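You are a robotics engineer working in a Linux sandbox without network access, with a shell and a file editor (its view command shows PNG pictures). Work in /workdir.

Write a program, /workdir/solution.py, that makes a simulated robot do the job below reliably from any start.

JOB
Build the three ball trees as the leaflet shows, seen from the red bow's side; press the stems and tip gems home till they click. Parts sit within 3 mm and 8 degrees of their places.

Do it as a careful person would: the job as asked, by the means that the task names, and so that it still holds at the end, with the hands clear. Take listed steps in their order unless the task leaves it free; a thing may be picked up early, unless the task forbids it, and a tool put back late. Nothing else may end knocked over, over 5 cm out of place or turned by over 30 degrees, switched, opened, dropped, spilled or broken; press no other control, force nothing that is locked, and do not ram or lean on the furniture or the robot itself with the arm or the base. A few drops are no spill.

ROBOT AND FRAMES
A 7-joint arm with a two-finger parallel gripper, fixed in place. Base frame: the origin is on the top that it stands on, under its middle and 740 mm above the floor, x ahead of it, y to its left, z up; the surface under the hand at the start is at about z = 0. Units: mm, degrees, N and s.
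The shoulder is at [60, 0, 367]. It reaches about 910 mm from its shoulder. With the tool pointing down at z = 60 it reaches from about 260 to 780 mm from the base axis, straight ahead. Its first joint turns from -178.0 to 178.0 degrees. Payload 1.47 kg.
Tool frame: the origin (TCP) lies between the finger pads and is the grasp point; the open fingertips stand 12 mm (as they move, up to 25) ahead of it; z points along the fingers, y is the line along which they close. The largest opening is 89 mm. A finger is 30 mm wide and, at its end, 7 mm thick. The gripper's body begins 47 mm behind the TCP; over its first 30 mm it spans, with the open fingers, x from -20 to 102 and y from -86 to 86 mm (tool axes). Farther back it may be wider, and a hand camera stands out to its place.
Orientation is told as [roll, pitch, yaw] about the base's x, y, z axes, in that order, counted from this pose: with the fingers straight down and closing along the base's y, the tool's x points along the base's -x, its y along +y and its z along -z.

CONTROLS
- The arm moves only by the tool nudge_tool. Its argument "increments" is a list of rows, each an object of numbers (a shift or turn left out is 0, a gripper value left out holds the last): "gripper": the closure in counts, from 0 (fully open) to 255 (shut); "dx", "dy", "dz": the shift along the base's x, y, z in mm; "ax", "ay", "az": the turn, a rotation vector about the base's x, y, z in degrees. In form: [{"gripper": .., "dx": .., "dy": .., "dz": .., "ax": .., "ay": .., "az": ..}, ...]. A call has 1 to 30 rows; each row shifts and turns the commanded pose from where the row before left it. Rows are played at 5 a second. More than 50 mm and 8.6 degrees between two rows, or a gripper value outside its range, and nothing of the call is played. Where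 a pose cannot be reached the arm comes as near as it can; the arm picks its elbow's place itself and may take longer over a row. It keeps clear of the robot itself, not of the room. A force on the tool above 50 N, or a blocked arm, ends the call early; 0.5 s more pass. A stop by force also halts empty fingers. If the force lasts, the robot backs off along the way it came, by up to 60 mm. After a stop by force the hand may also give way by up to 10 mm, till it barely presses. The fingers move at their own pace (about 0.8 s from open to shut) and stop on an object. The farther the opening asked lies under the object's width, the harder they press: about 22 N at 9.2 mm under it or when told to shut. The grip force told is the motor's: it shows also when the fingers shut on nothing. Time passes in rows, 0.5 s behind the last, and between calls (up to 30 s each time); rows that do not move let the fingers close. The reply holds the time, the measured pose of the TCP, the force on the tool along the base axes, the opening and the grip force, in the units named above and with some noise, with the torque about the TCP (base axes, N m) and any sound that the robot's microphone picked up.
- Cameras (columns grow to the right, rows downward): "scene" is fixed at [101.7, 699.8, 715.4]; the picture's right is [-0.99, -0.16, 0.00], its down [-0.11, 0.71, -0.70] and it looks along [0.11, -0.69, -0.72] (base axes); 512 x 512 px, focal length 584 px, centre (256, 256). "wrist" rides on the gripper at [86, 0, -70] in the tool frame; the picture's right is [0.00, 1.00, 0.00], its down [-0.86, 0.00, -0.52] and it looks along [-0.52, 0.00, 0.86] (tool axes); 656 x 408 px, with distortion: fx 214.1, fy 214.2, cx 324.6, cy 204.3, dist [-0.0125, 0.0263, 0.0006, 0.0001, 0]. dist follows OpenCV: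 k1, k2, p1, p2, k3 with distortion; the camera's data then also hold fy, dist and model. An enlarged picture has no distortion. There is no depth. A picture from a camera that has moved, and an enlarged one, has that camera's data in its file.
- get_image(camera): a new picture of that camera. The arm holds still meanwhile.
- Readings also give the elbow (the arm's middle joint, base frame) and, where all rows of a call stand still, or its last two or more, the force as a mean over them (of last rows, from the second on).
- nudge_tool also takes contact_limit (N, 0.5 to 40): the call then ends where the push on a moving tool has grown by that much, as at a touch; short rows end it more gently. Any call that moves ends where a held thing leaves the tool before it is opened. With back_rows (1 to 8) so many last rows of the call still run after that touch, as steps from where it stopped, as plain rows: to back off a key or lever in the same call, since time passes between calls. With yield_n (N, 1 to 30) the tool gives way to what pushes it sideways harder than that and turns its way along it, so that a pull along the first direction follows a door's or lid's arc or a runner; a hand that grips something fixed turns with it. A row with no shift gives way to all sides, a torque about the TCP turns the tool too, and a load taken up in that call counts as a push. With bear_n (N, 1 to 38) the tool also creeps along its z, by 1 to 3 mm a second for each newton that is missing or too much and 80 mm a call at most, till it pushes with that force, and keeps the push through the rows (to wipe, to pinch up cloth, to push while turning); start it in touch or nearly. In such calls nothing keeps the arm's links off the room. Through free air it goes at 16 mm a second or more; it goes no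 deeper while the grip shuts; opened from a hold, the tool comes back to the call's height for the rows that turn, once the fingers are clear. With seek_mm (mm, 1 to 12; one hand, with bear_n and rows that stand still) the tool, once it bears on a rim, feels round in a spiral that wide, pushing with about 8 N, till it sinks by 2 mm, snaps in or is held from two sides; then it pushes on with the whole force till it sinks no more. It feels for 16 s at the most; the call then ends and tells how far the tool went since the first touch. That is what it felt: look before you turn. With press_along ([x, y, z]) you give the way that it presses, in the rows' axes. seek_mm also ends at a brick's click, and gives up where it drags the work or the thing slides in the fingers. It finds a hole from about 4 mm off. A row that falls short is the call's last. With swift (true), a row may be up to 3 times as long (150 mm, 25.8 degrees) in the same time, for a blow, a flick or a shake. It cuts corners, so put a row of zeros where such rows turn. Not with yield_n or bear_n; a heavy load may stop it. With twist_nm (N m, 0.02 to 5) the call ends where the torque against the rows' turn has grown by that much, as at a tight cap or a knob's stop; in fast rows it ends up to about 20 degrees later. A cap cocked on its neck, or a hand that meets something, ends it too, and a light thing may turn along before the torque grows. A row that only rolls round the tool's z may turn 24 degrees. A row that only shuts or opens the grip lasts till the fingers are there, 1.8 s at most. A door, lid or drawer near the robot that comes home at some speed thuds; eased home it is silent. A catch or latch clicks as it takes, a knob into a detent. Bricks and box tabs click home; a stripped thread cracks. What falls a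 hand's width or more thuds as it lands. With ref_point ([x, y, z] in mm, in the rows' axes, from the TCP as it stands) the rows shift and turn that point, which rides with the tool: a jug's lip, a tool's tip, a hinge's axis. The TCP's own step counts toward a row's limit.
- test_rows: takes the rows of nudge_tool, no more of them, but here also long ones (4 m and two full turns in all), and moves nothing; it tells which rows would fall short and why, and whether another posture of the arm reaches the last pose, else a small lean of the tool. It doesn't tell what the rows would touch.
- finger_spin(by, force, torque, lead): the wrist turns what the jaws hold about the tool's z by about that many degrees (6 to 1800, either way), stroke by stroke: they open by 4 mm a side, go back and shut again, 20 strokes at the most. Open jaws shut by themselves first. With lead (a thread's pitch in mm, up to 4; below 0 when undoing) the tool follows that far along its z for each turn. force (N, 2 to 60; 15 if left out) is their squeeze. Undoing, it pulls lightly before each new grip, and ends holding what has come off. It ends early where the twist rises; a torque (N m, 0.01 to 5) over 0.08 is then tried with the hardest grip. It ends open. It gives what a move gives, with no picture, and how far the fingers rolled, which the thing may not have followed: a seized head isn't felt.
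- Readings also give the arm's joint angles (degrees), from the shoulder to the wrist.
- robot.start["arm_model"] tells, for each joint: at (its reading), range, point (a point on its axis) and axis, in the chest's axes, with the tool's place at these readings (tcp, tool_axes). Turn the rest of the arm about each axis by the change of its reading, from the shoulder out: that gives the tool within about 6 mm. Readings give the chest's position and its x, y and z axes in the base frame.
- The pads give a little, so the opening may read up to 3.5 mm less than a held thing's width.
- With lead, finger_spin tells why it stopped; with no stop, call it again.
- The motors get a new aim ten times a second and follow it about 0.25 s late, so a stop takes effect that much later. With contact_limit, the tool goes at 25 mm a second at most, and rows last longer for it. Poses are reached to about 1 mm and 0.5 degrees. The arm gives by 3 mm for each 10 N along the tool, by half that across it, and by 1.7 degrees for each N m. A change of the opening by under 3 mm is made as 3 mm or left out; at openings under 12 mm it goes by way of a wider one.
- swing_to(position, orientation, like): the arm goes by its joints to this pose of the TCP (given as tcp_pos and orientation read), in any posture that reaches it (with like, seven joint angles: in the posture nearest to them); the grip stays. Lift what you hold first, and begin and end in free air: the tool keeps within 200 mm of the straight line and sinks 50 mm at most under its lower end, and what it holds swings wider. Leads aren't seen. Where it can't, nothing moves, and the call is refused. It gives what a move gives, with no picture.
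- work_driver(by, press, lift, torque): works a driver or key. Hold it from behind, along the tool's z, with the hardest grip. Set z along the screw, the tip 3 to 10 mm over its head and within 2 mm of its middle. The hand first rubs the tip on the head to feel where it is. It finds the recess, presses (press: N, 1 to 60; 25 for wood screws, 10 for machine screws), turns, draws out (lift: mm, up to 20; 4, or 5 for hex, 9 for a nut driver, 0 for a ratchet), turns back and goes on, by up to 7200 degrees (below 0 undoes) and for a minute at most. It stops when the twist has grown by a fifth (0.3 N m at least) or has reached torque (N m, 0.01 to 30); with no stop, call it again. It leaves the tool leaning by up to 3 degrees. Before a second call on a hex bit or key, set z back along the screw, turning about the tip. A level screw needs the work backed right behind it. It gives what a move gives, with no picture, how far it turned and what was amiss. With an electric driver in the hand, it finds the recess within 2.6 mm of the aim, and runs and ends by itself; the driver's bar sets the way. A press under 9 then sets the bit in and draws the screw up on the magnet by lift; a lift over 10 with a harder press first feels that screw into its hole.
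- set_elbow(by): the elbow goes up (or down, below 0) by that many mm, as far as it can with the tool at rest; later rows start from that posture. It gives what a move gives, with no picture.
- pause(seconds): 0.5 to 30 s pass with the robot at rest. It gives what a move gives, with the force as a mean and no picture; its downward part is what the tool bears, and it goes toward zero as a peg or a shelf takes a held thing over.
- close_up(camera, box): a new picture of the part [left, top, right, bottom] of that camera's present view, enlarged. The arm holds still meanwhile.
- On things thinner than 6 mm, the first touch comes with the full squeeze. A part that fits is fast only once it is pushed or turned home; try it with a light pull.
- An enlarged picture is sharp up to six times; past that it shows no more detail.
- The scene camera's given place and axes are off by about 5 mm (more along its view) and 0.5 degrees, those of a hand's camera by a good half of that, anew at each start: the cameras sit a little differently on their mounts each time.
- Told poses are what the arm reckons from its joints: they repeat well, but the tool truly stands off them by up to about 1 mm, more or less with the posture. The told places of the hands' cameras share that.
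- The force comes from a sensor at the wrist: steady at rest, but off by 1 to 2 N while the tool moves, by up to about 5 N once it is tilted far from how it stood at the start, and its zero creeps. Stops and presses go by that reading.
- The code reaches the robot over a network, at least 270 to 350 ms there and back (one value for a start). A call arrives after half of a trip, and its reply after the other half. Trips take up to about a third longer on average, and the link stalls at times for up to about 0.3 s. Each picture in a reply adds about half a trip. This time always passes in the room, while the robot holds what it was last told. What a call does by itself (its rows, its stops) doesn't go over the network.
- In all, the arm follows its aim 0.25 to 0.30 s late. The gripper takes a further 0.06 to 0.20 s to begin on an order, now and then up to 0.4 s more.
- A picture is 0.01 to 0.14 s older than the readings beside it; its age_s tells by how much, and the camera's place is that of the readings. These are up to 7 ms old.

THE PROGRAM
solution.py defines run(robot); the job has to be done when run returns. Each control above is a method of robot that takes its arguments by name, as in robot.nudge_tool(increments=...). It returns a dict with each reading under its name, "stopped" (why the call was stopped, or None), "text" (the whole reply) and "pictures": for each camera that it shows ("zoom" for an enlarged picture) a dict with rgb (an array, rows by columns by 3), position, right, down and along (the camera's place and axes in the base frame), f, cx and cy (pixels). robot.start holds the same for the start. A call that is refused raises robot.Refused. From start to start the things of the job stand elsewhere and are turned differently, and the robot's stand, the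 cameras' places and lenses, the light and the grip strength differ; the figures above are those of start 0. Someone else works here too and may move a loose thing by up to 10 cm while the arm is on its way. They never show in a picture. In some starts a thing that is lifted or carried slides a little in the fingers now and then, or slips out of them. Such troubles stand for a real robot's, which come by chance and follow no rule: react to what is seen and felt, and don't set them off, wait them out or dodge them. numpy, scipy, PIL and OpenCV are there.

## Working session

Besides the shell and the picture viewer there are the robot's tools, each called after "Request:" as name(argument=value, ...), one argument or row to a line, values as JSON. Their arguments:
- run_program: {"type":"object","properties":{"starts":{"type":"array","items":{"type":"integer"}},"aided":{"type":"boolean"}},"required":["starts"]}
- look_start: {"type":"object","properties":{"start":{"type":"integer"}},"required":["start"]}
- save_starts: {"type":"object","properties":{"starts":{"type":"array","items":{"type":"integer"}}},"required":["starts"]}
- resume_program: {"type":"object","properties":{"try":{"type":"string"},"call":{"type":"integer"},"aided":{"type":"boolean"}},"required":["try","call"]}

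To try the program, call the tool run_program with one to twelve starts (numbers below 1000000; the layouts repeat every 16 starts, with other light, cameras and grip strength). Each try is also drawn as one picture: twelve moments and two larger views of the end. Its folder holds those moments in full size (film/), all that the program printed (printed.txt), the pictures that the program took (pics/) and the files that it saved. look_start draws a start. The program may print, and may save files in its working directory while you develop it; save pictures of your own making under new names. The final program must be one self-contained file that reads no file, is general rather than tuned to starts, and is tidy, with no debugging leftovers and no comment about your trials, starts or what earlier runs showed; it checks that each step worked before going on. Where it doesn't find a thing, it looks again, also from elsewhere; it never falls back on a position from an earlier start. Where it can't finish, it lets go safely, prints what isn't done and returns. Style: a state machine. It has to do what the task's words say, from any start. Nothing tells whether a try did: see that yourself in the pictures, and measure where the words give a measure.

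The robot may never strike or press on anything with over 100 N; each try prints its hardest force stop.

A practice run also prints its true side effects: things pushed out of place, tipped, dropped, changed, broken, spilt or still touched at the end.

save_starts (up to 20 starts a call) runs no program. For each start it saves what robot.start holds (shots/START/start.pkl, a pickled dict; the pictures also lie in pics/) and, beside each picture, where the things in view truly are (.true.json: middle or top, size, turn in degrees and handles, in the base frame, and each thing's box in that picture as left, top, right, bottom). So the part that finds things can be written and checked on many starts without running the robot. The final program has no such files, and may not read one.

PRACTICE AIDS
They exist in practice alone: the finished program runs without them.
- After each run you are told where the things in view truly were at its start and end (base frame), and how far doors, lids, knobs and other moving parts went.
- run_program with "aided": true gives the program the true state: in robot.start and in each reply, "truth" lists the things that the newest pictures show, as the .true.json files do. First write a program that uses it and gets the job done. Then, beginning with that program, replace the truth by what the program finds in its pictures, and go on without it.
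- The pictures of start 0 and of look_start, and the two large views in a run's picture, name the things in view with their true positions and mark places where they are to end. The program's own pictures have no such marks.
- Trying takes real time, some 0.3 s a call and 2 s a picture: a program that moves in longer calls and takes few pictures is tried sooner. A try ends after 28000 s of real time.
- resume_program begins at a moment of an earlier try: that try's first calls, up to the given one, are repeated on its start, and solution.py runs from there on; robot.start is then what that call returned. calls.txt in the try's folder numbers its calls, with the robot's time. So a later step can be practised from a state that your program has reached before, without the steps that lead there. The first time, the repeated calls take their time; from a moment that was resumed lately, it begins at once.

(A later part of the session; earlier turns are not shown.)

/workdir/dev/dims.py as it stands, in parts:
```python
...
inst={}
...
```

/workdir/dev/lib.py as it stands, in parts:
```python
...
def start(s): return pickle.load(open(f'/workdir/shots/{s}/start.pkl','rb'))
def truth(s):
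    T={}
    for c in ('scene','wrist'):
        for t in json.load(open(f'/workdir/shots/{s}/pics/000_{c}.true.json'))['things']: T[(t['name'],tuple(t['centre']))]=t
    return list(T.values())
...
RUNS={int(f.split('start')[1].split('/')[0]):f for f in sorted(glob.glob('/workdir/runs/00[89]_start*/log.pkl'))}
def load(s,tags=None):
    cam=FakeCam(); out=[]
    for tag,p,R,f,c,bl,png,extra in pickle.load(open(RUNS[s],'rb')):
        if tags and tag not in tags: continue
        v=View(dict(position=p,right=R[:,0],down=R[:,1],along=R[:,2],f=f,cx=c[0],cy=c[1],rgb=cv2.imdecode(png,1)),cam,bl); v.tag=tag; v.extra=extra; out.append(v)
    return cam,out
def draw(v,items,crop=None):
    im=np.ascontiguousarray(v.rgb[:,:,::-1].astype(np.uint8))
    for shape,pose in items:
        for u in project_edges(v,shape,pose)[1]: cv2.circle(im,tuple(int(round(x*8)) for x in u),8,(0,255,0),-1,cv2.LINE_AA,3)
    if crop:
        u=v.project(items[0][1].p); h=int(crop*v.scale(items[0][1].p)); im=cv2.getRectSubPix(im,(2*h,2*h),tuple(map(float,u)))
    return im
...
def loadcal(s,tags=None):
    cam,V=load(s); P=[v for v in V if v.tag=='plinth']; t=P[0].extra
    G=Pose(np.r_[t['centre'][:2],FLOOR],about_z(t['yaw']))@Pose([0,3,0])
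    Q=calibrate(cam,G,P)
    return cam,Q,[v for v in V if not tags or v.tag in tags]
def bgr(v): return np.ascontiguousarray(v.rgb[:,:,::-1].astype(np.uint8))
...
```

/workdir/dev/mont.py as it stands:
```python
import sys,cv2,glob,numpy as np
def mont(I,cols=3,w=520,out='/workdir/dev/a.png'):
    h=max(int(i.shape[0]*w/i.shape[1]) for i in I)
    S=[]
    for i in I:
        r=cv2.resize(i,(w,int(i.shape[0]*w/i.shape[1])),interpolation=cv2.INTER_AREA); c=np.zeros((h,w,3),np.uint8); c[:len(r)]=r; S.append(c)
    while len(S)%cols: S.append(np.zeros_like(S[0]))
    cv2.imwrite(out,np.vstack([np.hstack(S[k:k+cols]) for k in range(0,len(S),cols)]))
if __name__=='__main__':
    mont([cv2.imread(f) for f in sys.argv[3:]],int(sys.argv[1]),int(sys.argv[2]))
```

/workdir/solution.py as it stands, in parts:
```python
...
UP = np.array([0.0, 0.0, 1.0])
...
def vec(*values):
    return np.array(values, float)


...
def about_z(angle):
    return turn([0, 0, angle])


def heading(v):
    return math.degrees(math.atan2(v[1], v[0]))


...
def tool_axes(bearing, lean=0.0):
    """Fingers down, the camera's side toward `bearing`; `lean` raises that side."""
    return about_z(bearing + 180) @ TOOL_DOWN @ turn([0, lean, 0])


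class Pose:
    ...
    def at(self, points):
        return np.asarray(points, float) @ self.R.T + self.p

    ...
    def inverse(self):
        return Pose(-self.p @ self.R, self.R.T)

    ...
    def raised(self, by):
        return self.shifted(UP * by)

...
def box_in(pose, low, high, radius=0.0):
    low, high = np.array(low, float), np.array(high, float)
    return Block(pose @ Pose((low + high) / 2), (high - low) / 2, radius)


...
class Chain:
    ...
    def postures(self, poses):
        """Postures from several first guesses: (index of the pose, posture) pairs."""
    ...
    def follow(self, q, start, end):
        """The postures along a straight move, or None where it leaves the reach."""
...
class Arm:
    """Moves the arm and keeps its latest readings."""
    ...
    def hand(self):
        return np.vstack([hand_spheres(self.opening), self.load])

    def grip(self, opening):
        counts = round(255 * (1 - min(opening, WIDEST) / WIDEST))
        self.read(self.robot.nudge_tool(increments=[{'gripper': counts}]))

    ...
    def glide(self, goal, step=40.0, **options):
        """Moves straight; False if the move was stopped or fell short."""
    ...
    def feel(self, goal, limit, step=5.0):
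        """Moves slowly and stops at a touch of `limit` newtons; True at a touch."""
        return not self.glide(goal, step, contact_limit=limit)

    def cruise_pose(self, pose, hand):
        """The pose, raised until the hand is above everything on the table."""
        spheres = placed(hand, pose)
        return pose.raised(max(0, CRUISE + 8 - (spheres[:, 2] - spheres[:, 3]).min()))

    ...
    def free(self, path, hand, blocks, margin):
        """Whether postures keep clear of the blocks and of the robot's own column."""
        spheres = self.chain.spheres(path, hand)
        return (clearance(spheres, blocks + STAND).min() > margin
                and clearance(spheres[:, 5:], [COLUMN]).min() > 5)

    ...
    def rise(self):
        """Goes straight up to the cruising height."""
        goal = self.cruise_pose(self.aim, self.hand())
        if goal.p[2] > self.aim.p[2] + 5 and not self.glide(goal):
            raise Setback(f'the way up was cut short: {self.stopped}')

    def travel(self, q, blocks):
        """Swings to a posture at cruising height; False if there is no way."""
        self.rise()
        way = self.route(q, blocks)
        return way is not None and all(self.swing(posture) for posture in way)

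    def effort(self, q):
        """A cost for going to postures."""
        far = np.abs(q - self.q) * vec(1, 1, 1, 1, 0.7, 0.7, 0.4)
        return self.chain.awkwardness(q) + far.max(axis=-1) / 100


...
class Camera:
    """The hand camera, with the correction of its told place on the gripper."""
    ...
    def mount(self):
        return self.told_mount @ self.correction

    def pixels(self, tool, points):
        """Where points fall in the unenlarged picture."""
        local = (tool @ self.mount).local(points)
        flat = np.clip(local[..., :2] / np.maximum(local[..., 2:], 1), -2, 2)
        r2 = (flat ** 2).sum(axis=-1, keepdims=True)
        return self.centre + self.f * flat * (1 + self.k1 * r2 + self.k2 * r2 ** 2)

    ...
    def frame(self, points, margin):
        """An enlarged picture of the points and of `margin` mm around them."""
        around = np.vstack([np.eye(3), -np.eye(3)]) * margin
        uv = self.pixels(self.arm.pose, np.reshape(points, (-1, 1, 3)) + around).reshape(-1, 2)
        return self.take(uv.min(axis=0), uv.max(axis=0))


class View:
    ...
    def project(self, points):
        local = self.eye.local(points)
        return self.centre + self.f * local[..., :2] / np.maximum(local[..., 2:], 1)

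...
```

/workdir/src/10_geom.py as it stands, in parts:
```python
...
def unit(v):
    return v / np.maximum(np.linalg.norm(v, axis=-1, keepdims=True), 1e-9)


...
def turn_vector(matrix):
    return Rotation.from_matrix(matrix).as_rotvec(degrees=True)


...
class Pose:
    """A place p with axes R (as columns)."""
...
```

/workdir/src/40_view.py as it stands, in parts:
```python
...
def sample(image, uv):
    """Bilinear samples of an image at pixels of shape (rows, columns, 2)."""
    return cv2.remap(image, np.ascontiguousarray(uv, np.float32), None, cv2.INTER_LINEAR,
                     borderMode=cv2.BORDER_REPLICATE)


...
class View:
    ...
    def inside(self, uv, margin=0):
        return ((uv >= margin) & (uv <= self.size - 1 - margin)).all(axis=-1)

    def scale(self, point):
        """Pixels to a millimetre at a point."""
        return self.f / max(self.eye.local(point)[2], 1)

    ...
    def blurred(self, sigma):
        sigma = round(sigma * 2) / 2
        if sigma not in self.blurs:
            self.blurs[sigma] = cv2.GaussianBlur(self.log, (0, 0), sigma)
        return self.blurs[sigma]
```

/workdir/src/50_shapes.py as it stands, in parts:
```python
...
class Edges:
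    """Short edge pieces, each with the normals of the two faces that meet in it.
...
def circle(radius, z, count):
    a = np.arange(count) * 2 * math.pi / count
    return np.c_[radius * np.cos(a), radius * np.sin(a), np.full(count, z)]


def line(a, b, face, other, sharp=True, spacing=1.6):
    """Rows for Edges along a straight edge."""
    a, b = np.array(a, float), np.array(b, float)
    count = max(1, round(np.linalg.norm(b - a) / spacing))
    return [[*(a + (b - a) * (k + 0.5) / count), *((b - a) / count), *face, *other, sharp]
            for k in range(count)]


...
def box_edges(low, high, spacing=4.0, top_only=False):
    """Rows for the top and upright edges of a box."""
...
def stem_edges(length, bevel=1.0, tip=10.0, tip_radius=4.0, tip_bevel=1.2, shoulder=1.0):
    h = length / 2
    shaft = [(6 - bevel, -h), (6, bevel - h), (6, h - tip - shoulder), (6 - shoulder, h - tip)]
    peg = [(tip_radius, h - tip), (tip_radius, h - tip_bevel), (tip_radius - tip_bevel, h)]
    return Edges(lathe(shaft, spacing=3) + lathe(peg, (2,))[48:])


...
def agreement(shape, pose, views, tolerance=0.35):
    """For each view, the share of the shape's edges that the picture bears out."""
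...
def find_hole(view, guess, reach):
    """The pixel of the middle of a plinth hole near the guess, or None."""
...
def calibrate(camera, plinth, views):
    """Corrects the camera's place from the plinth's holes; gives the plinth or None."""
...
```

View /workdir/dev/a.png

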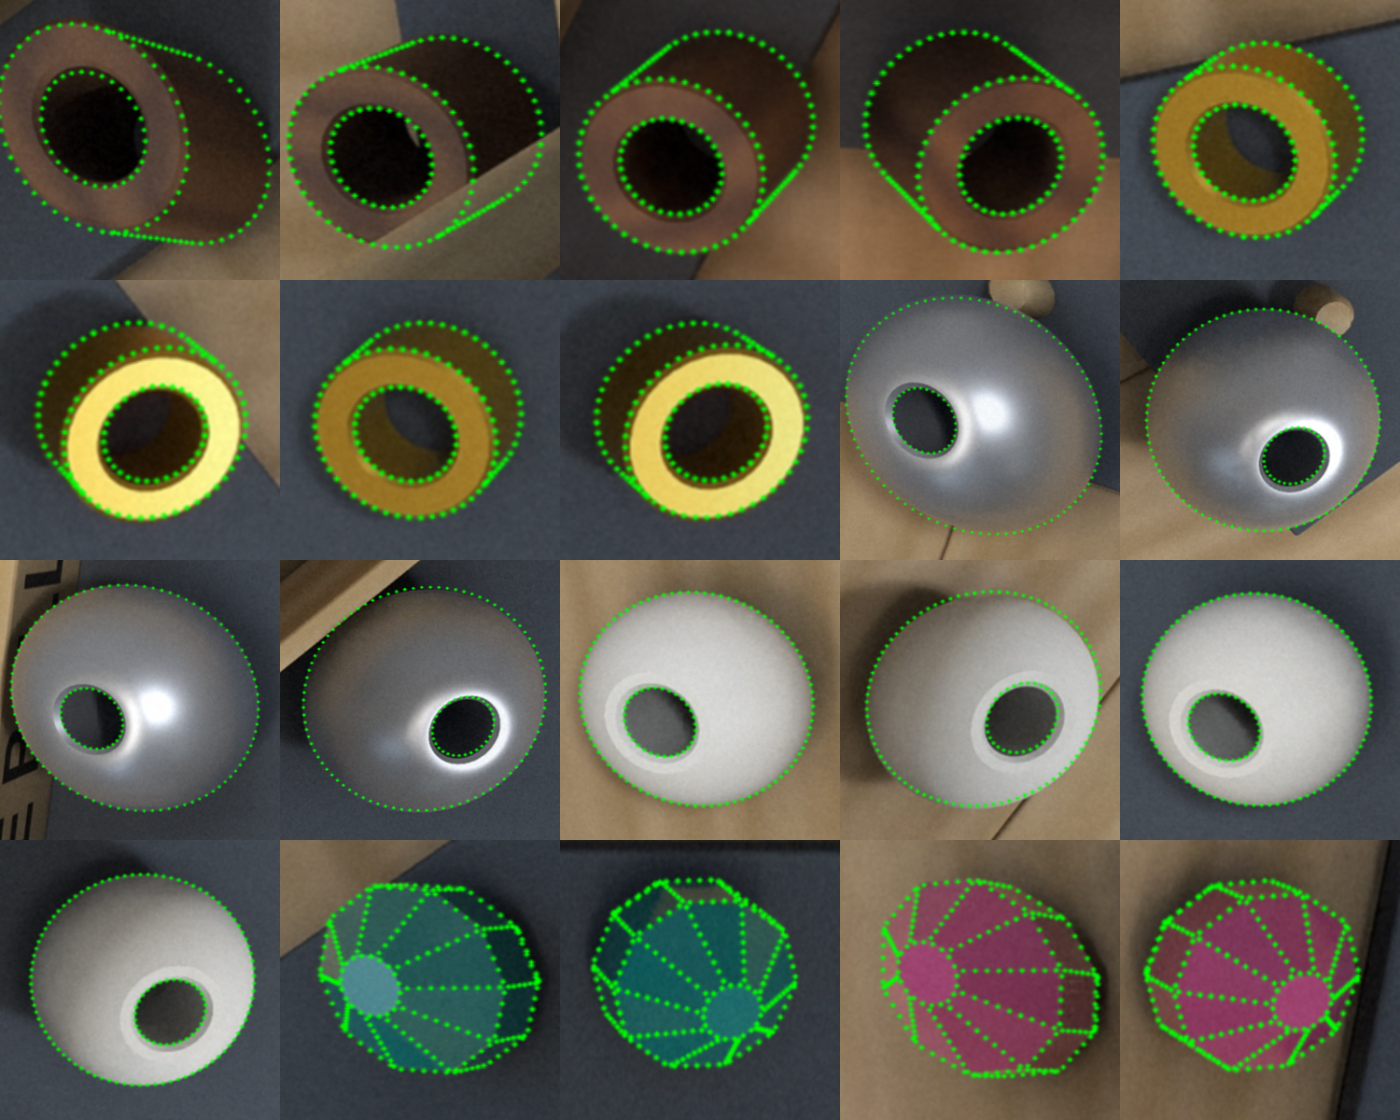

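```bash
cd /workdir/dev; cat > t.py <<'E'
from dims import *
ims=[]
for s,t,vs in inst['tall stem'][:9]:
    sh=stem_edges(152); p=fit(sh,Pose(t['centre']),vs,spread=(3,3,3,2,2,.01))
    print(s,p.p-t['centre'],turn_vector(p.R),agreement(sh,p,vs),[round(v.scale(p.p),1) for v in vs])
    if len(ims)<4: ims+=[draw(v,[(sh,p)]) for v in vs]
mont(ims,2,656)
I=[loadcal(s,['plinth']) for s in (0,1,2,3,4,6)]
def sc(hl,hw,z):
    sh=Edges(box_edges((-hl,-hw,0),(hl,hw,z),top_only=True)); return np.mean([agreement(sh,Q,V,.3).mean() for c,Q,V in I])
for z in (2,3,4): print(z,[[round(sc(hl,hw,z),2) for hl in (124,125)] for hw in (39,39.5,40)])
for z in (2,3): print('inner',z,[round(sc(125-w,40-w,z),2) for w in (4,5,5.5,6,7)])
E
python3 t.py
```

```text
0 [-0.19  1.17 -0.18] [ 0.47  0.2  -0.  ] [0.71 0.68] [np.float64(1.7), np.float64(2.0)]
1 [-0.55 -0.05  0.81] [0.11 0.18 0.  ] [0.69 0.62] [np.float64(1.8), np.float64(2.2)]
2 [ 0.19 -0.56  0.72] [0.16 0.12 0.  ] [0.63 0.65] [np.float64(1.8), np.float64(2.3)]
3 [0.15 0.22 1.04] [ 0.15  0.06 -0.  ] [0.64 0.69] [np.float64(2.4), np.float64(2.3)]
4 [-0.5  -0.07  0.97] [0.14 0.36 0.  ] [0.63 0.65] [np.float64(1.8), np.float64(2.3)]
6 [-0.3  -1.27  1.18] [0.01 0.14 0.  ] [0.74 0.69] [np.float64(2.5), np.float64(2.2)]
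7 [1.24 0.33 1.03] [ 0.14 -0.05 -0.  ] [0.71 0.66] [np.float64(1.8), np.float64(2.3)]
8 [0.54 0.23 1.28] [ 0.13 -0.26 -0.  ] [0.71 0.71] [np.float64(1.8), np.float64(2.3)]
10 [ 0.49 -0.42  1.24] [ 0.25  0.17 -0.  ] [0.67 0.62] [np.float64(1.8), np.float64(2.3)]
2 [[np.float64(0.26), np.float64(0.42)], [np.float64(0.55), np.float64(0.7)], [np.float64(0.53), np.float64(0.68)]]
3 [[np.float64(0.42), np.float64(0.42)], [np.float64(0.72), np.float64(0.72)], [np.float64(0.57), np.float64(0.57)]]
4 [[np.float64(0.57), np.float64(0.45)], [np.float64(0.65), np.float64(0.53)], [np.float64(0.52), np.float64(0.39)]]
inner 2 [np.float64(0.17), np.float64(0.5), np.float64(0.84), np.float64(0.5), np.float64(0.47)]
inner 3 [np.float64(0.15), np.float64(0.39), np.float64(0.73), np.float64(0.64), np.float64(0.36)]
```

View /workdir/dev/a.png

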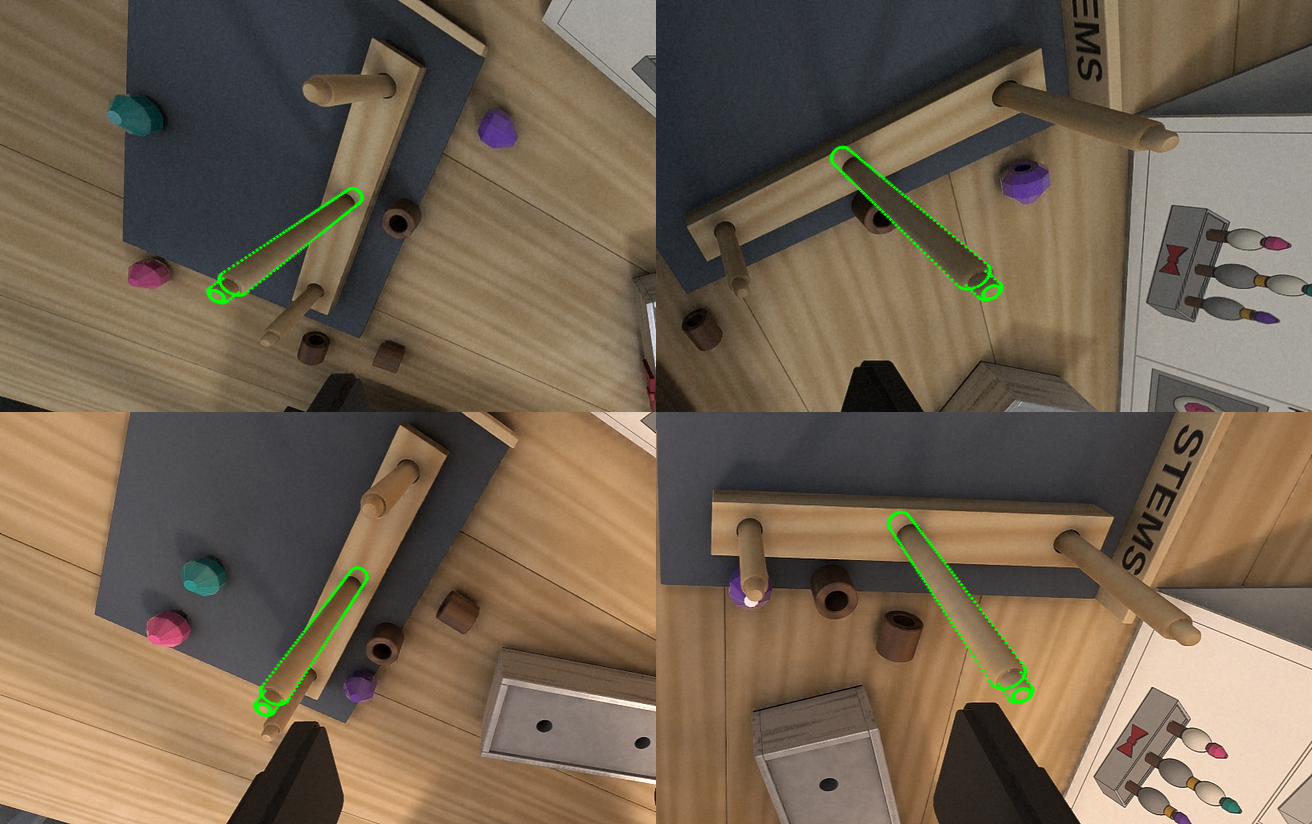

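```bash
cd /workdir; cat > dev/x_base.py <<'E'
import pickle,time
np.set_printoptions(precision=2,suppress=True,linewidth=170)
class X:
    def __init__(s,robot):
        s.robot=robot
        if 'arm_model' not in robot.start or 'wrist' not in robot.start['pictures']:
            st=pickle.load(open('/workdir/shots/0/start.pkl','rb'))
        s.arm=Arm(robot); s.camera=Camera(s.arm); s.log=[]; s.blocks=[]
        s.T={}
        for t in robot.start['truth']+robot.get_image(camera='wrist')['truth']: s.T[t['name'],tuple(t['centre'])]=t
        read=s.arm.read
        def rd(r): s.last=r; read(r)
        s.arm.read=rd
    def t(s,name): return [t for t in s.T.values() if name in t['name']]
    def say(s,tag): print(tag,s.arm.pose.p,s.arm.force,s.last['wrist_torque'],s.arm.opening,s.last['stopped'],{k:v for k,v in s.last.items() if 'sound' in k or 'hear' in k or 'mic' in k})
    def tr(s,*names):
        for t in s.robot.get_image(camera='scene')['truth']:
            if any(n in t['name'] for n in names): print('    T',t['name'],t['centre'],t['tilt'])
    def keep(s,tag,v,extra=None):
        s.log.append((tag,v.told.p,v.told.R,v.f,v.centre,v.blockers,cv2.imencode('.png',v.rgb.astype(np.uint8))[1],extra)); return v
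    def dump(s): pickle.dump(s.log,open('log.pkl','wb'))
    def look(s,P,dirs,rad,pts=None,bear=None):
        arm,camera=s.arm,s.camera; out=[]
        for az,zen,lean in dirs:
            poses=[]
            for b in (range(0,360,30) if bear is None else [bear+az]):
              for da in (0,30,-30,60,-60):
               for dz in (0,-12):
                R=tool_axes(b,lean); d=about_z(az+da)@vec(np.sin(np.radians(zen+dz)),0,np.cos(np.radians(zen+dz)))
                eye=P+d*(228+(R@camera.mount.p)[2]-P[2])/d[2]
                x=Pose(eye-R@camera.mount.p,R); uv=camera.pixels(x,P)
                if 60<uv[1]<205 and abs(uv[0]-325)<170: poses.append((abs(da)/30-dz/12,x))
            if not poses: continue
            i,q=arm.chain.postures([x for _,x in poses]); cost=arm.effort(q)+np.array([c for c,_ in poses])[i]
            for k in np.argsort(cost):
                if arm.free(q[k:k+1],arm.hand(),s.blocks,15) and arm.travel(q[k],s.blocks): break
            else: continue
            out.append(camera.frame(P if pts is None else pts,rad))
        return out
    def over(s,pose):
        arm=s.arm; top=arm.cruise_pose(pose,arm.hand()); i,q=arm.chain.postures([pose])
        for k in np.argsort(arm.effort(q)):
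            path=arm.chain.follow(q[k],pose,top)
            if path is not None and arm.travel(path[-1],s.blocks): return arm.glide(pose)
        print('NO WAY')
    def cal(s):
        pl=s.t('plinth')[0]; P=np.array(pl['centre']); F=Pose(np.r_[P[:2],FLOOR],about_z(pl['yaw']))@Pose([0,3,0]); az=heading(P-s.arm.chain.shoulder)
        sb=s.t('tall')[0]; s.bench=bench=Pose(np.r_[sb['centre'][:2],0],about_z(sb['yaw']+90))
        s.blocks=[box_in(bench,(225,-900,0),(600,-20,275)),box_in(bench,(235,-900,380),(600,900,900))]
        V=s.look(P,[(az+b,abs(31-lean-8),lean) for b,lean in ((0,0),(-70,20),(-140,0),(70,20),(140,0))],8,F.at([[x,y,0] for x in(-125,125) for y in(-40,40)]),0)
        s.plinth=calibrate(s.camera,F,V); print('plinth',s.plinth.p,s.camera.correction.p)
E
cat > dev/x1.py <<'E'
def run(robot):
    x=X(robot); arm,cam=x.arm,x.camera; x.cal()
    for name,L,k in (('tall stem',152,1),('short stem',90,0),('medium stem',114,2)):
        t=x.t(name)[0]; P=np.array(t['centre']); az=heading(P-arm.chain.shoulder); sh=stem_edges(L)
        V=x.look(P,[(az-70,35,0),(az+70,35,0)],15,[P+UP*L/2,P-UP*L/2])
        st=fit(sh,Pose(P),V,spread=(3,3,1,1,1,.01)); print(name,st.p,agreement(sh,st,V))
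        arm.grip(40)
        hole=x.plinth.at(HOLES[k]); b=heading(hole-arm.chain.shoulder)
        G=Pose(np.r_[st.p[:2],P[2]+L/2-18],tool_axes(az+30))
        x.over(G.raised(60)); v=x.keep('pre',cam.frame([P+UP*L/2,P+UP*(L/2-40)],15),name)
        arm.glide(G); arm.grip(0); x.say('gripped')
        inhand=arm.pose.inverse()@Pose(st.p); print('inhand',inhand.p)
        inhand=Pose(inhand.p*(1,0,1),inhand.R)
        arm.load=np.array([[*inhand.at((0,0,z)),7] for z in np.arange(-L/2,L/2,10)])
        arm.glide(G.raised(30),10); x.say('lifted')
        R=tool_axes(b); foot=inhand.at((0,0,-L/2))
        H=Pose(hole-R@foot,R)
        x.over(H.raised(8))
        for it in range(2):
            v=x.keep('hover',cam.frame([hole,hole+UP*25],14),name)
            s2=fit(sh,arm.pose@inhand,[v],(2,1.2,.7,.5),spread=(3,3,.3,2,2,.01))
            uv=find_hole(v,Pose(hole),4)
            print(' hover',arm.pose.inverse().at(s2.at((0,0,-L/2))),foot,agreement(sh,s2,[v]),None if uv is None else (uv-v.project(hole))/v.scale(hole))
            break
        err=hole-s2.at((0,0,-L/2)); err[2]=0; print(' err',err)
        H=Pose(arm.pose.p+err-UP*8,R)
        arm.glide(H.raised(3)); x.say('above')
        tch=arm.feel(H.raised(-26),4,2); x.say('feel'); print('   depth',H.p[2]-arm.pose.p[2])
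        x.keep('in',cam.frame([hole,hole+UP*25],14),name)
        if name=='tall stem': print(x.last['text'])
        for j in range(7):
            arm.glide(arm.aim.raised(-1.5)); x.say(f' push {H.p[2]-arm.pose.p[2]:.1f}')
            if 'click' in x.last['text']: print(x.last['text'])
            if abs(arm.force[2])>32: break
        x.tr(name)
        arm.grip(30); arm.load=np.zeros((0,4)); x.say('open'); arm.rise(); x.tr(name)
    x.dump()
E
cat src/*.py dev/x_base.py dev/x1.py > solution.py
```

```text
(no output)
```

Request:
run_program(
  starts=[0],
  aided=true,
)

```text
start 0: the program crashed; ended at 64 s after 41 calls; force stops 0; side effects: none; picture: runs/010_start0/film.png
truly, at the start (base frame, mm): tree plinth middle [309.0, -115.0, 23.0], turned -133.0 degrees; trunk sleeve middle [154.0, 224.0, 12.0], turned 91.0 degrees; drilled white ball middle [254.0, -408.0, 27.0], turned 106.0 degrees; trunk sleeve middle [179.0, 157.0, 12.0], turned 4.0 degrees; drilled silver ball middle [207.0, -343.0, 32.0], turned 24.0 degrees; spacer bead middle [330.0, -401.0, 15.0], turned -127.0 degrees; drilled white ball middle [250.0, -590.0, 19.0], turned -87.0 degrees; trunk sleeve middle [324.0, 196.0, 20.0], turned -70.0 degrees; drilled silver ball middle [415.0, -416.0, 32.0], turned 139.0 degrees; spacer bead middle [330.0, -498.0, 15.0], turned 119.0 degrees; short stem middle [233.0, 235.0, 53.0], turned -90.0 degrees; tip gem middle [163.0, 367.0, 13.0], turned 130.0 degrees; tall stem middle [318.0, 235.0, 84.0], turned -90.0 degrees; tip gem middle [301.0, 375.0, 21.0], turned -124.0 degrees; medium stem middle [403.0, 235.0, 65.0], turned -90.0 degrees; tip gem middle [414.0, 161.0, 12.0], turned -1.0 degrees
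truly, at the end (base frame, mm): tree plinth middle [309.0, -115.0, 23.0], turned -133.0 degrees; trunk sleeve middle [154.0, 224.0, 12.0], turned 91.0 degrees; drilled white ball middle [254.0, -408.0, 27.0], turned 106.0 degrees; trunk sleeve middle [179.0, 157.0, 12.0], turned 4.0 degrees; drilled silver ball middle [207.0, -343.0, 32.0], turned 24.0 degrees; spacer bead middle [330.0, -401.0, 15.0], turned -127.0 degrees; drilled white ball middle [250.0, -590.0, 19.0], turned -87.0 degrees; trunk sleeve middle [324.0, 196.0, 20.0], turned -70.0 degrees; drilled silver ball middle [415.0, -416.0, 32.0], turned 139.0 degrees; spacer bead middle [330.0, -498.0, 15.0], turned 119.0 degrees; short stem middle [233.0, 235.0, 53.0], turned -90.0 degrees; tip gem middle [163.0, 367.0, 13.0], turned 130.0 degrees; tall stem middle [311.0, -117.0, 98.0], turned 171.0 degrees; tip gem middle [301.0, 375.0, 21.0], turned -124.0 degrees; medium stem middle [403.0, 235.0, 65.0], turned -90.0 degrees; tip gem middle [414.0, 161.0, 12.0], turned -1.0 degrees
 0.16 -1.02  5.97]
tall stem [318.28 235.96  84.12] [0.75 0.74]
gripped [318.  236.3 142.1] [ 0.19 -0.17  0.55] [0.01, 0.04, 0.0] 12.1 None {}
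inhand [-0.13  0.37 57.98]
lifted [318.3 236.1 172.1] [ 0.2 -0.3  0.4] [0.05, 0.03, 0.0] 12.1 None {}
 hover [ -0.88  -0.4  133.97] [ -0.     0.   133.98] [0.96] None
 err [ 1.03 -0.79  0.  ]
above [ 312.1 -117.8  179.8] [0.2 0.3 0.4] [-0.05, 0.03, 0.01] 12.1 None {}
feel [ 313.  -117.6  157.2] [0.7 0.1 0.9] [0.0, 0.1, 0.0] 12.1 stopped in row 14: the force on the tool changed by as much as was asked; the commanded pose now lies on the row's line, as far along as the tool got {}
   depth 19.5
clock: 50.9
tcp_pos: [313.0, -117.6, 157.2]
orientation: [0.0, -0.1, 155.2]
force: [0.7, 0.1, 0.9]
wrist_torque: [0.0, 0.1, 0.0]
opening: 12.1
gripper_force: 22.0
joint angles: [-22.7, -16.8, -2.7, 167.0, -1.6, 29.9, 1.0]
elbow: [27.1, 11.1, 663.0]
joints allow a turn about the tool's z of: [210.0, -220.0]
chest position: [-0.0, -0.0, 367.0]
chest axes: [[1.0, 0.0, 0.0], [0.0, 1.0, 0.0], [0.0, 0.0, 1.0]]
stopped in row 14: the force on the tool changed by as much as was asked; the commanded pose now lies on the row's line, as far along as the tool got
 push 19.5 [ 313.3 -117.7  157.2] [0.3 0.2 3.1] [0.02, 0.15, 0.0] 12.1 None {}
 push 19.7 [ 314.3 -118.1  157. ] [0.  0.3 7.2] [-0.01, 0.13, 0.0] 12.1 None {}
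 push 19.7 [ 314.7 -118.1  157. ] [-0.4  0.3  9.7] [-0.01, 0.16, 0.0] 12.1 None {}
 push 19.8 [ 315.1 -118.9  156.9] [-0.1  0.5 13.3] [0.05, 0.1, 0.0] 12.1 None {}
 push 21.1 [ 315.  -118.5  155.6] [-2.4  0.4 15. ] [-0.04, 0.0, 0.0] 12.1 None {'heard': 'snap'}
 push 21.2 [ 315.1 -118.7  155.5] [-3.3  2.3 17.9] [0.04, 0.08, 0.01] 12.1 None {}
 push 21.6 [ 315.2 -118.7  155.1] [-2.9  1.5 20.5] [0.04, 0.13, 0.03] 12.1 None {}
    T tall stem [313.0, -118.0, 98.0] 2
open [ 314.2 -117.7  155. ] [-0.42  0.15  0.72] [0.0, 0.03, 0.0] 29.6 None {}
Traceback (most recent call last):
  File "solution.py", line 883, in run
    arm.grip(30); arm.load=np.zeros((0,4)); x.say('open'); arm.rise(); x.tr(name)
                                                           ~~~~~~~~^^
  File "solution.py", line 410, in rise
    raise Setback(f'the way up was cut short: {self.stopped}')
<run_path>.Setback: the way up was cut short: None
```

```bash
cd /workdir
cd dev; cat > t.py <<'E'
from lib import *
def mosaic(V,z,step=2.):
    F=Pose([330,0,z],about_z(90)); half=(760,480)
    x,y=(np.arange(-h,h+step/2,step) for h in half); g=F.at(np.stack(np.meshgrid(-x,y,[0.]),-1)[:,:,0])
    acc=np.zeros(g.shape[:2]+(3,),np.float32); best=np.zeros(g.shape[:2])
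    for v in V:
        uv=v.project(g); w=v.inside(uv)*unit(v.eye.p-g)[...,2]
        m=w>best; acc[m]=sample(v.rgb,uv)[m]; best[m]=w[m]
    return acc[:,:,::-1].astype(np.uint8)
ims=[]
for s in (0,2,8,11):
    cam,V=load(s,['survey']); ims.append(mosaic(V,8))
mont(ims,2,761)
E
python3 t.py
```

```text
(no output)
```

View /workdir/dev/a.png

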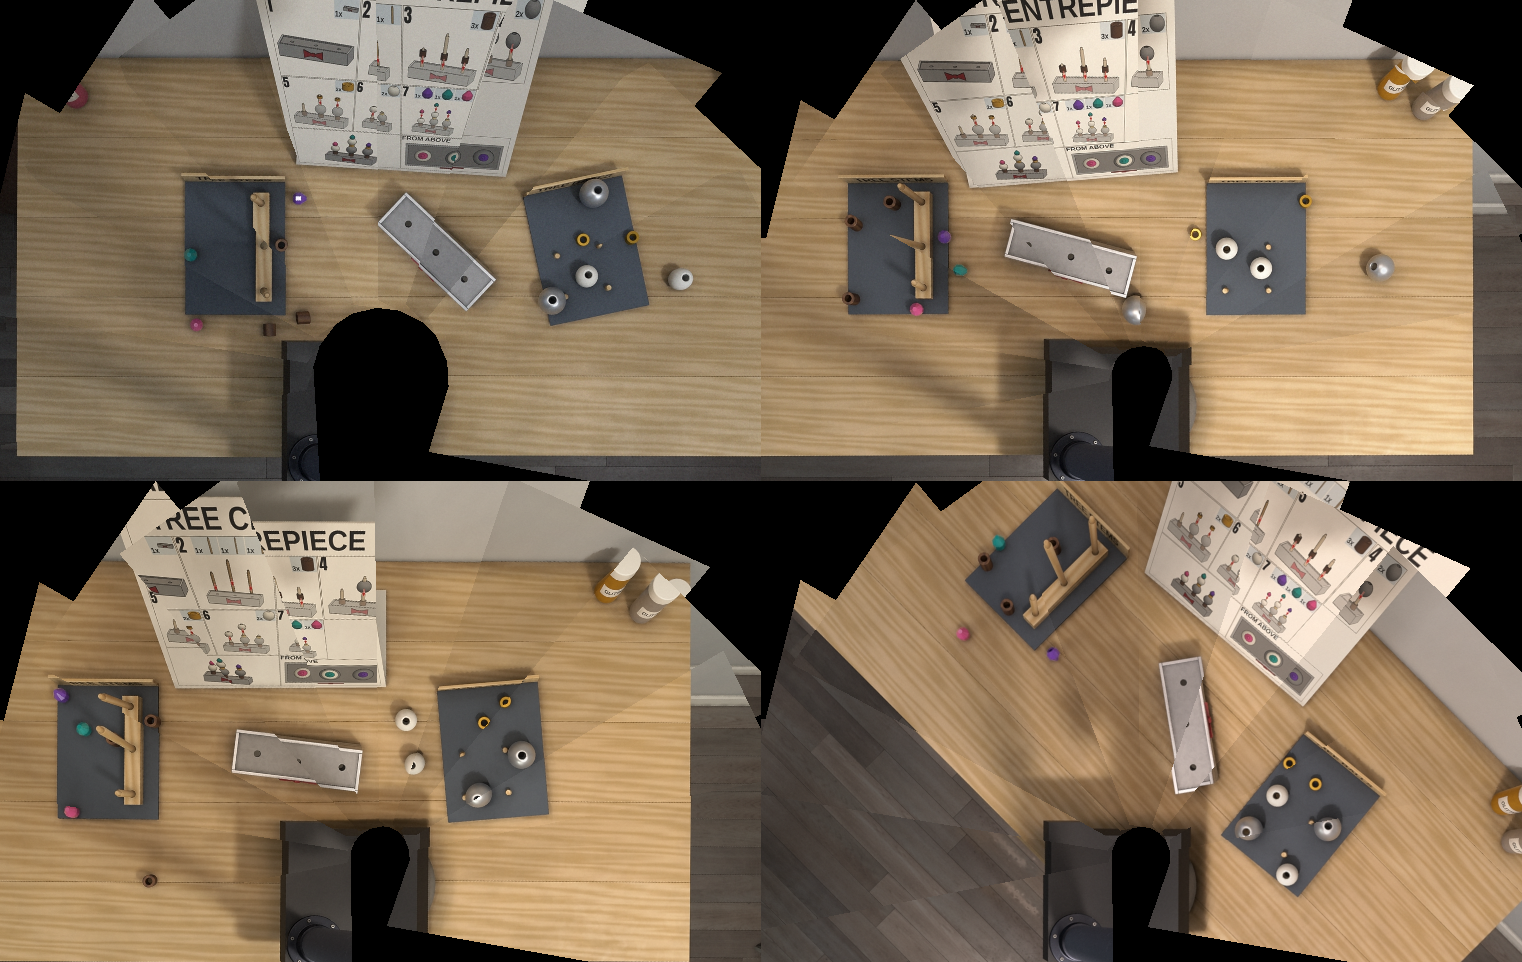

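```bash
cd /workdir/dev; cat > t.py <<'E'
from lib import *
def feat(l): return np.stack([l[...,0]-l[...,1],l[...,2]-l[...,1],l.mean(-1)],-1)
out={}
for s in RUNS:
    cam,V=load(s,['survey']); T=truth(s)
    F=[feat(v.blurred(1.5)) for v in V]
    al=np.concatenate([f[::6,::6].reshape(-1,3) for f in F]); 
    w=al[:,0]-al[:,1]; wood=np.median(al[(w>np.percentile(w,55))&(w<np.percentile(w,95))],0)
    pv=[]
    for f in F:
        a=f[::6,::6].reshape(-1,3); m=np.linalg.norm(a[:,:2]-wood[:2],axis=1)<.07; pv.append(np.median(a[m,2])-wood[2])
    print(s,wood,np.array(pv))
    for t in T:
        n=t['name']; c=np.array(t['centre'])
        pts=c+circle(0.3*t['size'][0],0,12)
        if 'plinth' in n: pts=Pose(np.r_[c[:2],43],about_z(t['yaw'])).at([[x,y,0] for x in(-40,40,105) for y in(-15,20)])
        if 'board' in n: pts=Pose(np.r_[c[:2],8],about_z(t['yaw'])).at([[x,y,0] for x in(-80,0,80) for y in(-80,0,80)])
        if 'leaflet' in n: pts=c+np.random.randn(40,3)*(30,60,10)
        k=np.argmax([unit(v.eye.p-c)[2]*v.inside(v.project(c),15) for v in V])
        f=np.median(sample(F[k],V[k].project(pts)[None])[0],0)-wood
        if 'gem' in n: n+=' '+('teal' if f[0]<-.4 else 'pink' if f[0]>f[1]-.2 else 'purple')
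        out.setdefault(n,[]).append(f)
for n,f in out.items():
    f=np.array(f); print(n.ljust(22),len(f),f.min(0),np.median(f,0),f.max(0))
E
python3 t.py; python3 - <<'E'
import sys; sys.path.insert(0,'/workdir/dev')
from lib import *
for s in range(16):
    print(s,[(t['name'],t['centre'],t['size'],t['yaw']) for t in truth(s) if not any(k in t['name'] for k in ('sleeve','drilled','bead','gem','plinth')) and not t['name'].endswith('stem')])
E
```

```text
0 [ 0.14 -0.25  4.87] [ 0.11  0.06  0.06 -0.04  0.03  0.06 -0.09 -0.12 -0.11 -0.09 -0.06]
1 [ 0.26 -0.35  5.05] [ 0.02  0.05 -0.14 -0.19 -0.24 -0.01  0.05 -0.06  0.01  0.11  0.14]
10 [ 0.21 -0.33  5.17] [ 0.09 -0.03 -0.12 -0.2  -0.15  0.06  0.07  0.1   0.11  0.11  0.16]
11 [ 0.21 -0.29  4.96] [-0.11 -0.12  0.08 -0.03 -0.06 -0.12 -0.13  0.08  0.01  0.05  0.12]
13 [ 0.16 -0.27  5.16] [ 0.09 -0.01 -0.02 -0.06 -0.11  0.02  0.05 -0.01  0.06  0.02  0.1 ]
14 [ 0.19 -0.29  5.04] [ 0.11 -0.02 -0.01 -0.06 -0.14  0.02 -0.07 -0.02  0.12 -0.01  0.13]
15 [ 0.2  -0.28  5.01] [ 0.11  0.02  0.06 -0.04 -0.1  -0.07 -0.07 -0.04  0.09  0.04 -0.02]
2 [ 0.19 -0.3   5.04] [-0.02 -0.12 -0.17 -0.16 -0.23  0.01  0.03  0.07  0.12  0.1   0.19]
3 [ 0.18 -0.3   4.71] [ 0.14  0.2   0.11  0.   -0.02 -0.08 -0.02 -0.22 -0.06 -0.06 -0.01]
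4 [ 0.16 -0.27  5.21] [-0.03 -0.13 -0.21 -0.23 -0.11 -0.04  0.1   0.06  0.12  0.11  0.17]
6 [ 0.18 -0.31  5.11] [ 0.09  0.02 -0.04 -0.15 -0.12 -0.08 -0.01 -0.02  0.05  0.07  0.14]
7 [ 0.18 -0.34  5.15] [ 0.09 -0.05 -0.1  -0.15 -0.17 -0.1  -0.03  0.06  0.04  0.15  0.12]
8 [ 0.2  -0.34  4.97] [ 0.06  0.01 -0.11 -0.11 -0.11 -0.03  0.02 -0.04  0.04  0.16  0.17]
tree plinth            13 [-0.14  0.25 -0.1 ] [-0.14  0.26  0.05] [-0.12  0.27  0.27]
trunk sleeve           39 [ 0.02 -0.03 -1.28] [ 0.1   0.07 -0.77] [ 0.13  0.18 -0.13]
drilled white ball     24 [-0.2   0.21 -0.06] [-0.14  0.23  0.34] [-0.12  0.3   0.56]
drilled silver ball    26 [-0.16  0.22 -0.2 ] [-0.14  0.26 -0.02] [-0.11  0.28  0.1 ]
spacer bead            26 [-0.09 -0.66 -0.77] [ 0.05 -0.41 -0.45] [0.11 0.01 0.02]
short stem             13 [-0.02 -0.04 -0.41] [ 0.01 -0.02 -0.08] [0.03 0.01 0.03]
tip gem pink           13 [ 0.03  0.14 -0.32] [ 0.54  0.61 -0.17] [0.58 0.65 0.04]
tall stem              13 [-0.04 -0.06 -0.44] [ 0.02 -0.04 -0.3 ] [ 0.05  0.07 -0.01]
tip gem teal           12 [-1.22  0.19 -0.73] [-1.07  0.25 -0.49] [-0.66  0.31 -0.29]
medium stem            13 [-0.09 -0.05 -0.51] [ 0.03 -0.03 -0.33] [ 0.04  0.18 -0.09]
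tip gem purple         14 [-0.15  0.07 -0.58] [ 0.19  0.86 -0.37] [ 0.26  1.   -0.13]
leaflet                2 [-0.15  0.22  0.22] [-0.14  0.23  0.22] [-0.13  0.24  0.22]
0 []
1 []
2 []
3 []
4 []
5 [('leaflet', [543.0, 149.0, 133.0], [420.0, 193.0, 265.0], -81.0), ('stem board', [318.0, 490.0, 18.0], [200.0, 270.0, 36.0], -90.0)]
6 []
7 [('leaflet', [573.0, 173.0, 133.0], [420.0, 193.0, 265.0], -91.0)]
8 []
9 []
10 []
11 []
12 [('stem board', [318.0, 390.0, 18.0], [200.0, 270.0, 36.0], -90.0)]
13 []
14 []
15 [('leaflet', [615.0, -199.0, 133.0], [420.0, 193.0, 265.0], -135.0)]
```

```bash
cd /workdir/dev; cat > t.py <<'E'
from lib import *
cam,Q,V=loadcal(7,['survey'])
L=Pose([573,173,0],about_z(-91))
def seg(im,v,a,b,c=(0,255,0)):
    u=v.project(np.array([a,b])); cv2.line(im,tuple(int(x) for x in u[0]),tuple(int(x) for x in u[1]),c,1,cv2.LINE_AA)
ims=[]
V.sort(key=lambda v:np.linalg.norm(v.project(L.at([0,-50,60]))-v.centre))
for v in V[:4]:
    im=bgr(v); c=L.at([(-210,-96.5,0),(210,-96.5,0),(210,96.5,265),(-210,96.5,265)])
    for i in range(4): seg(im,v,c[i-1],c[i])
    ims.append(im)
mont(ims,2,656)
E
python3 t.py
```

```text
(no output)
```

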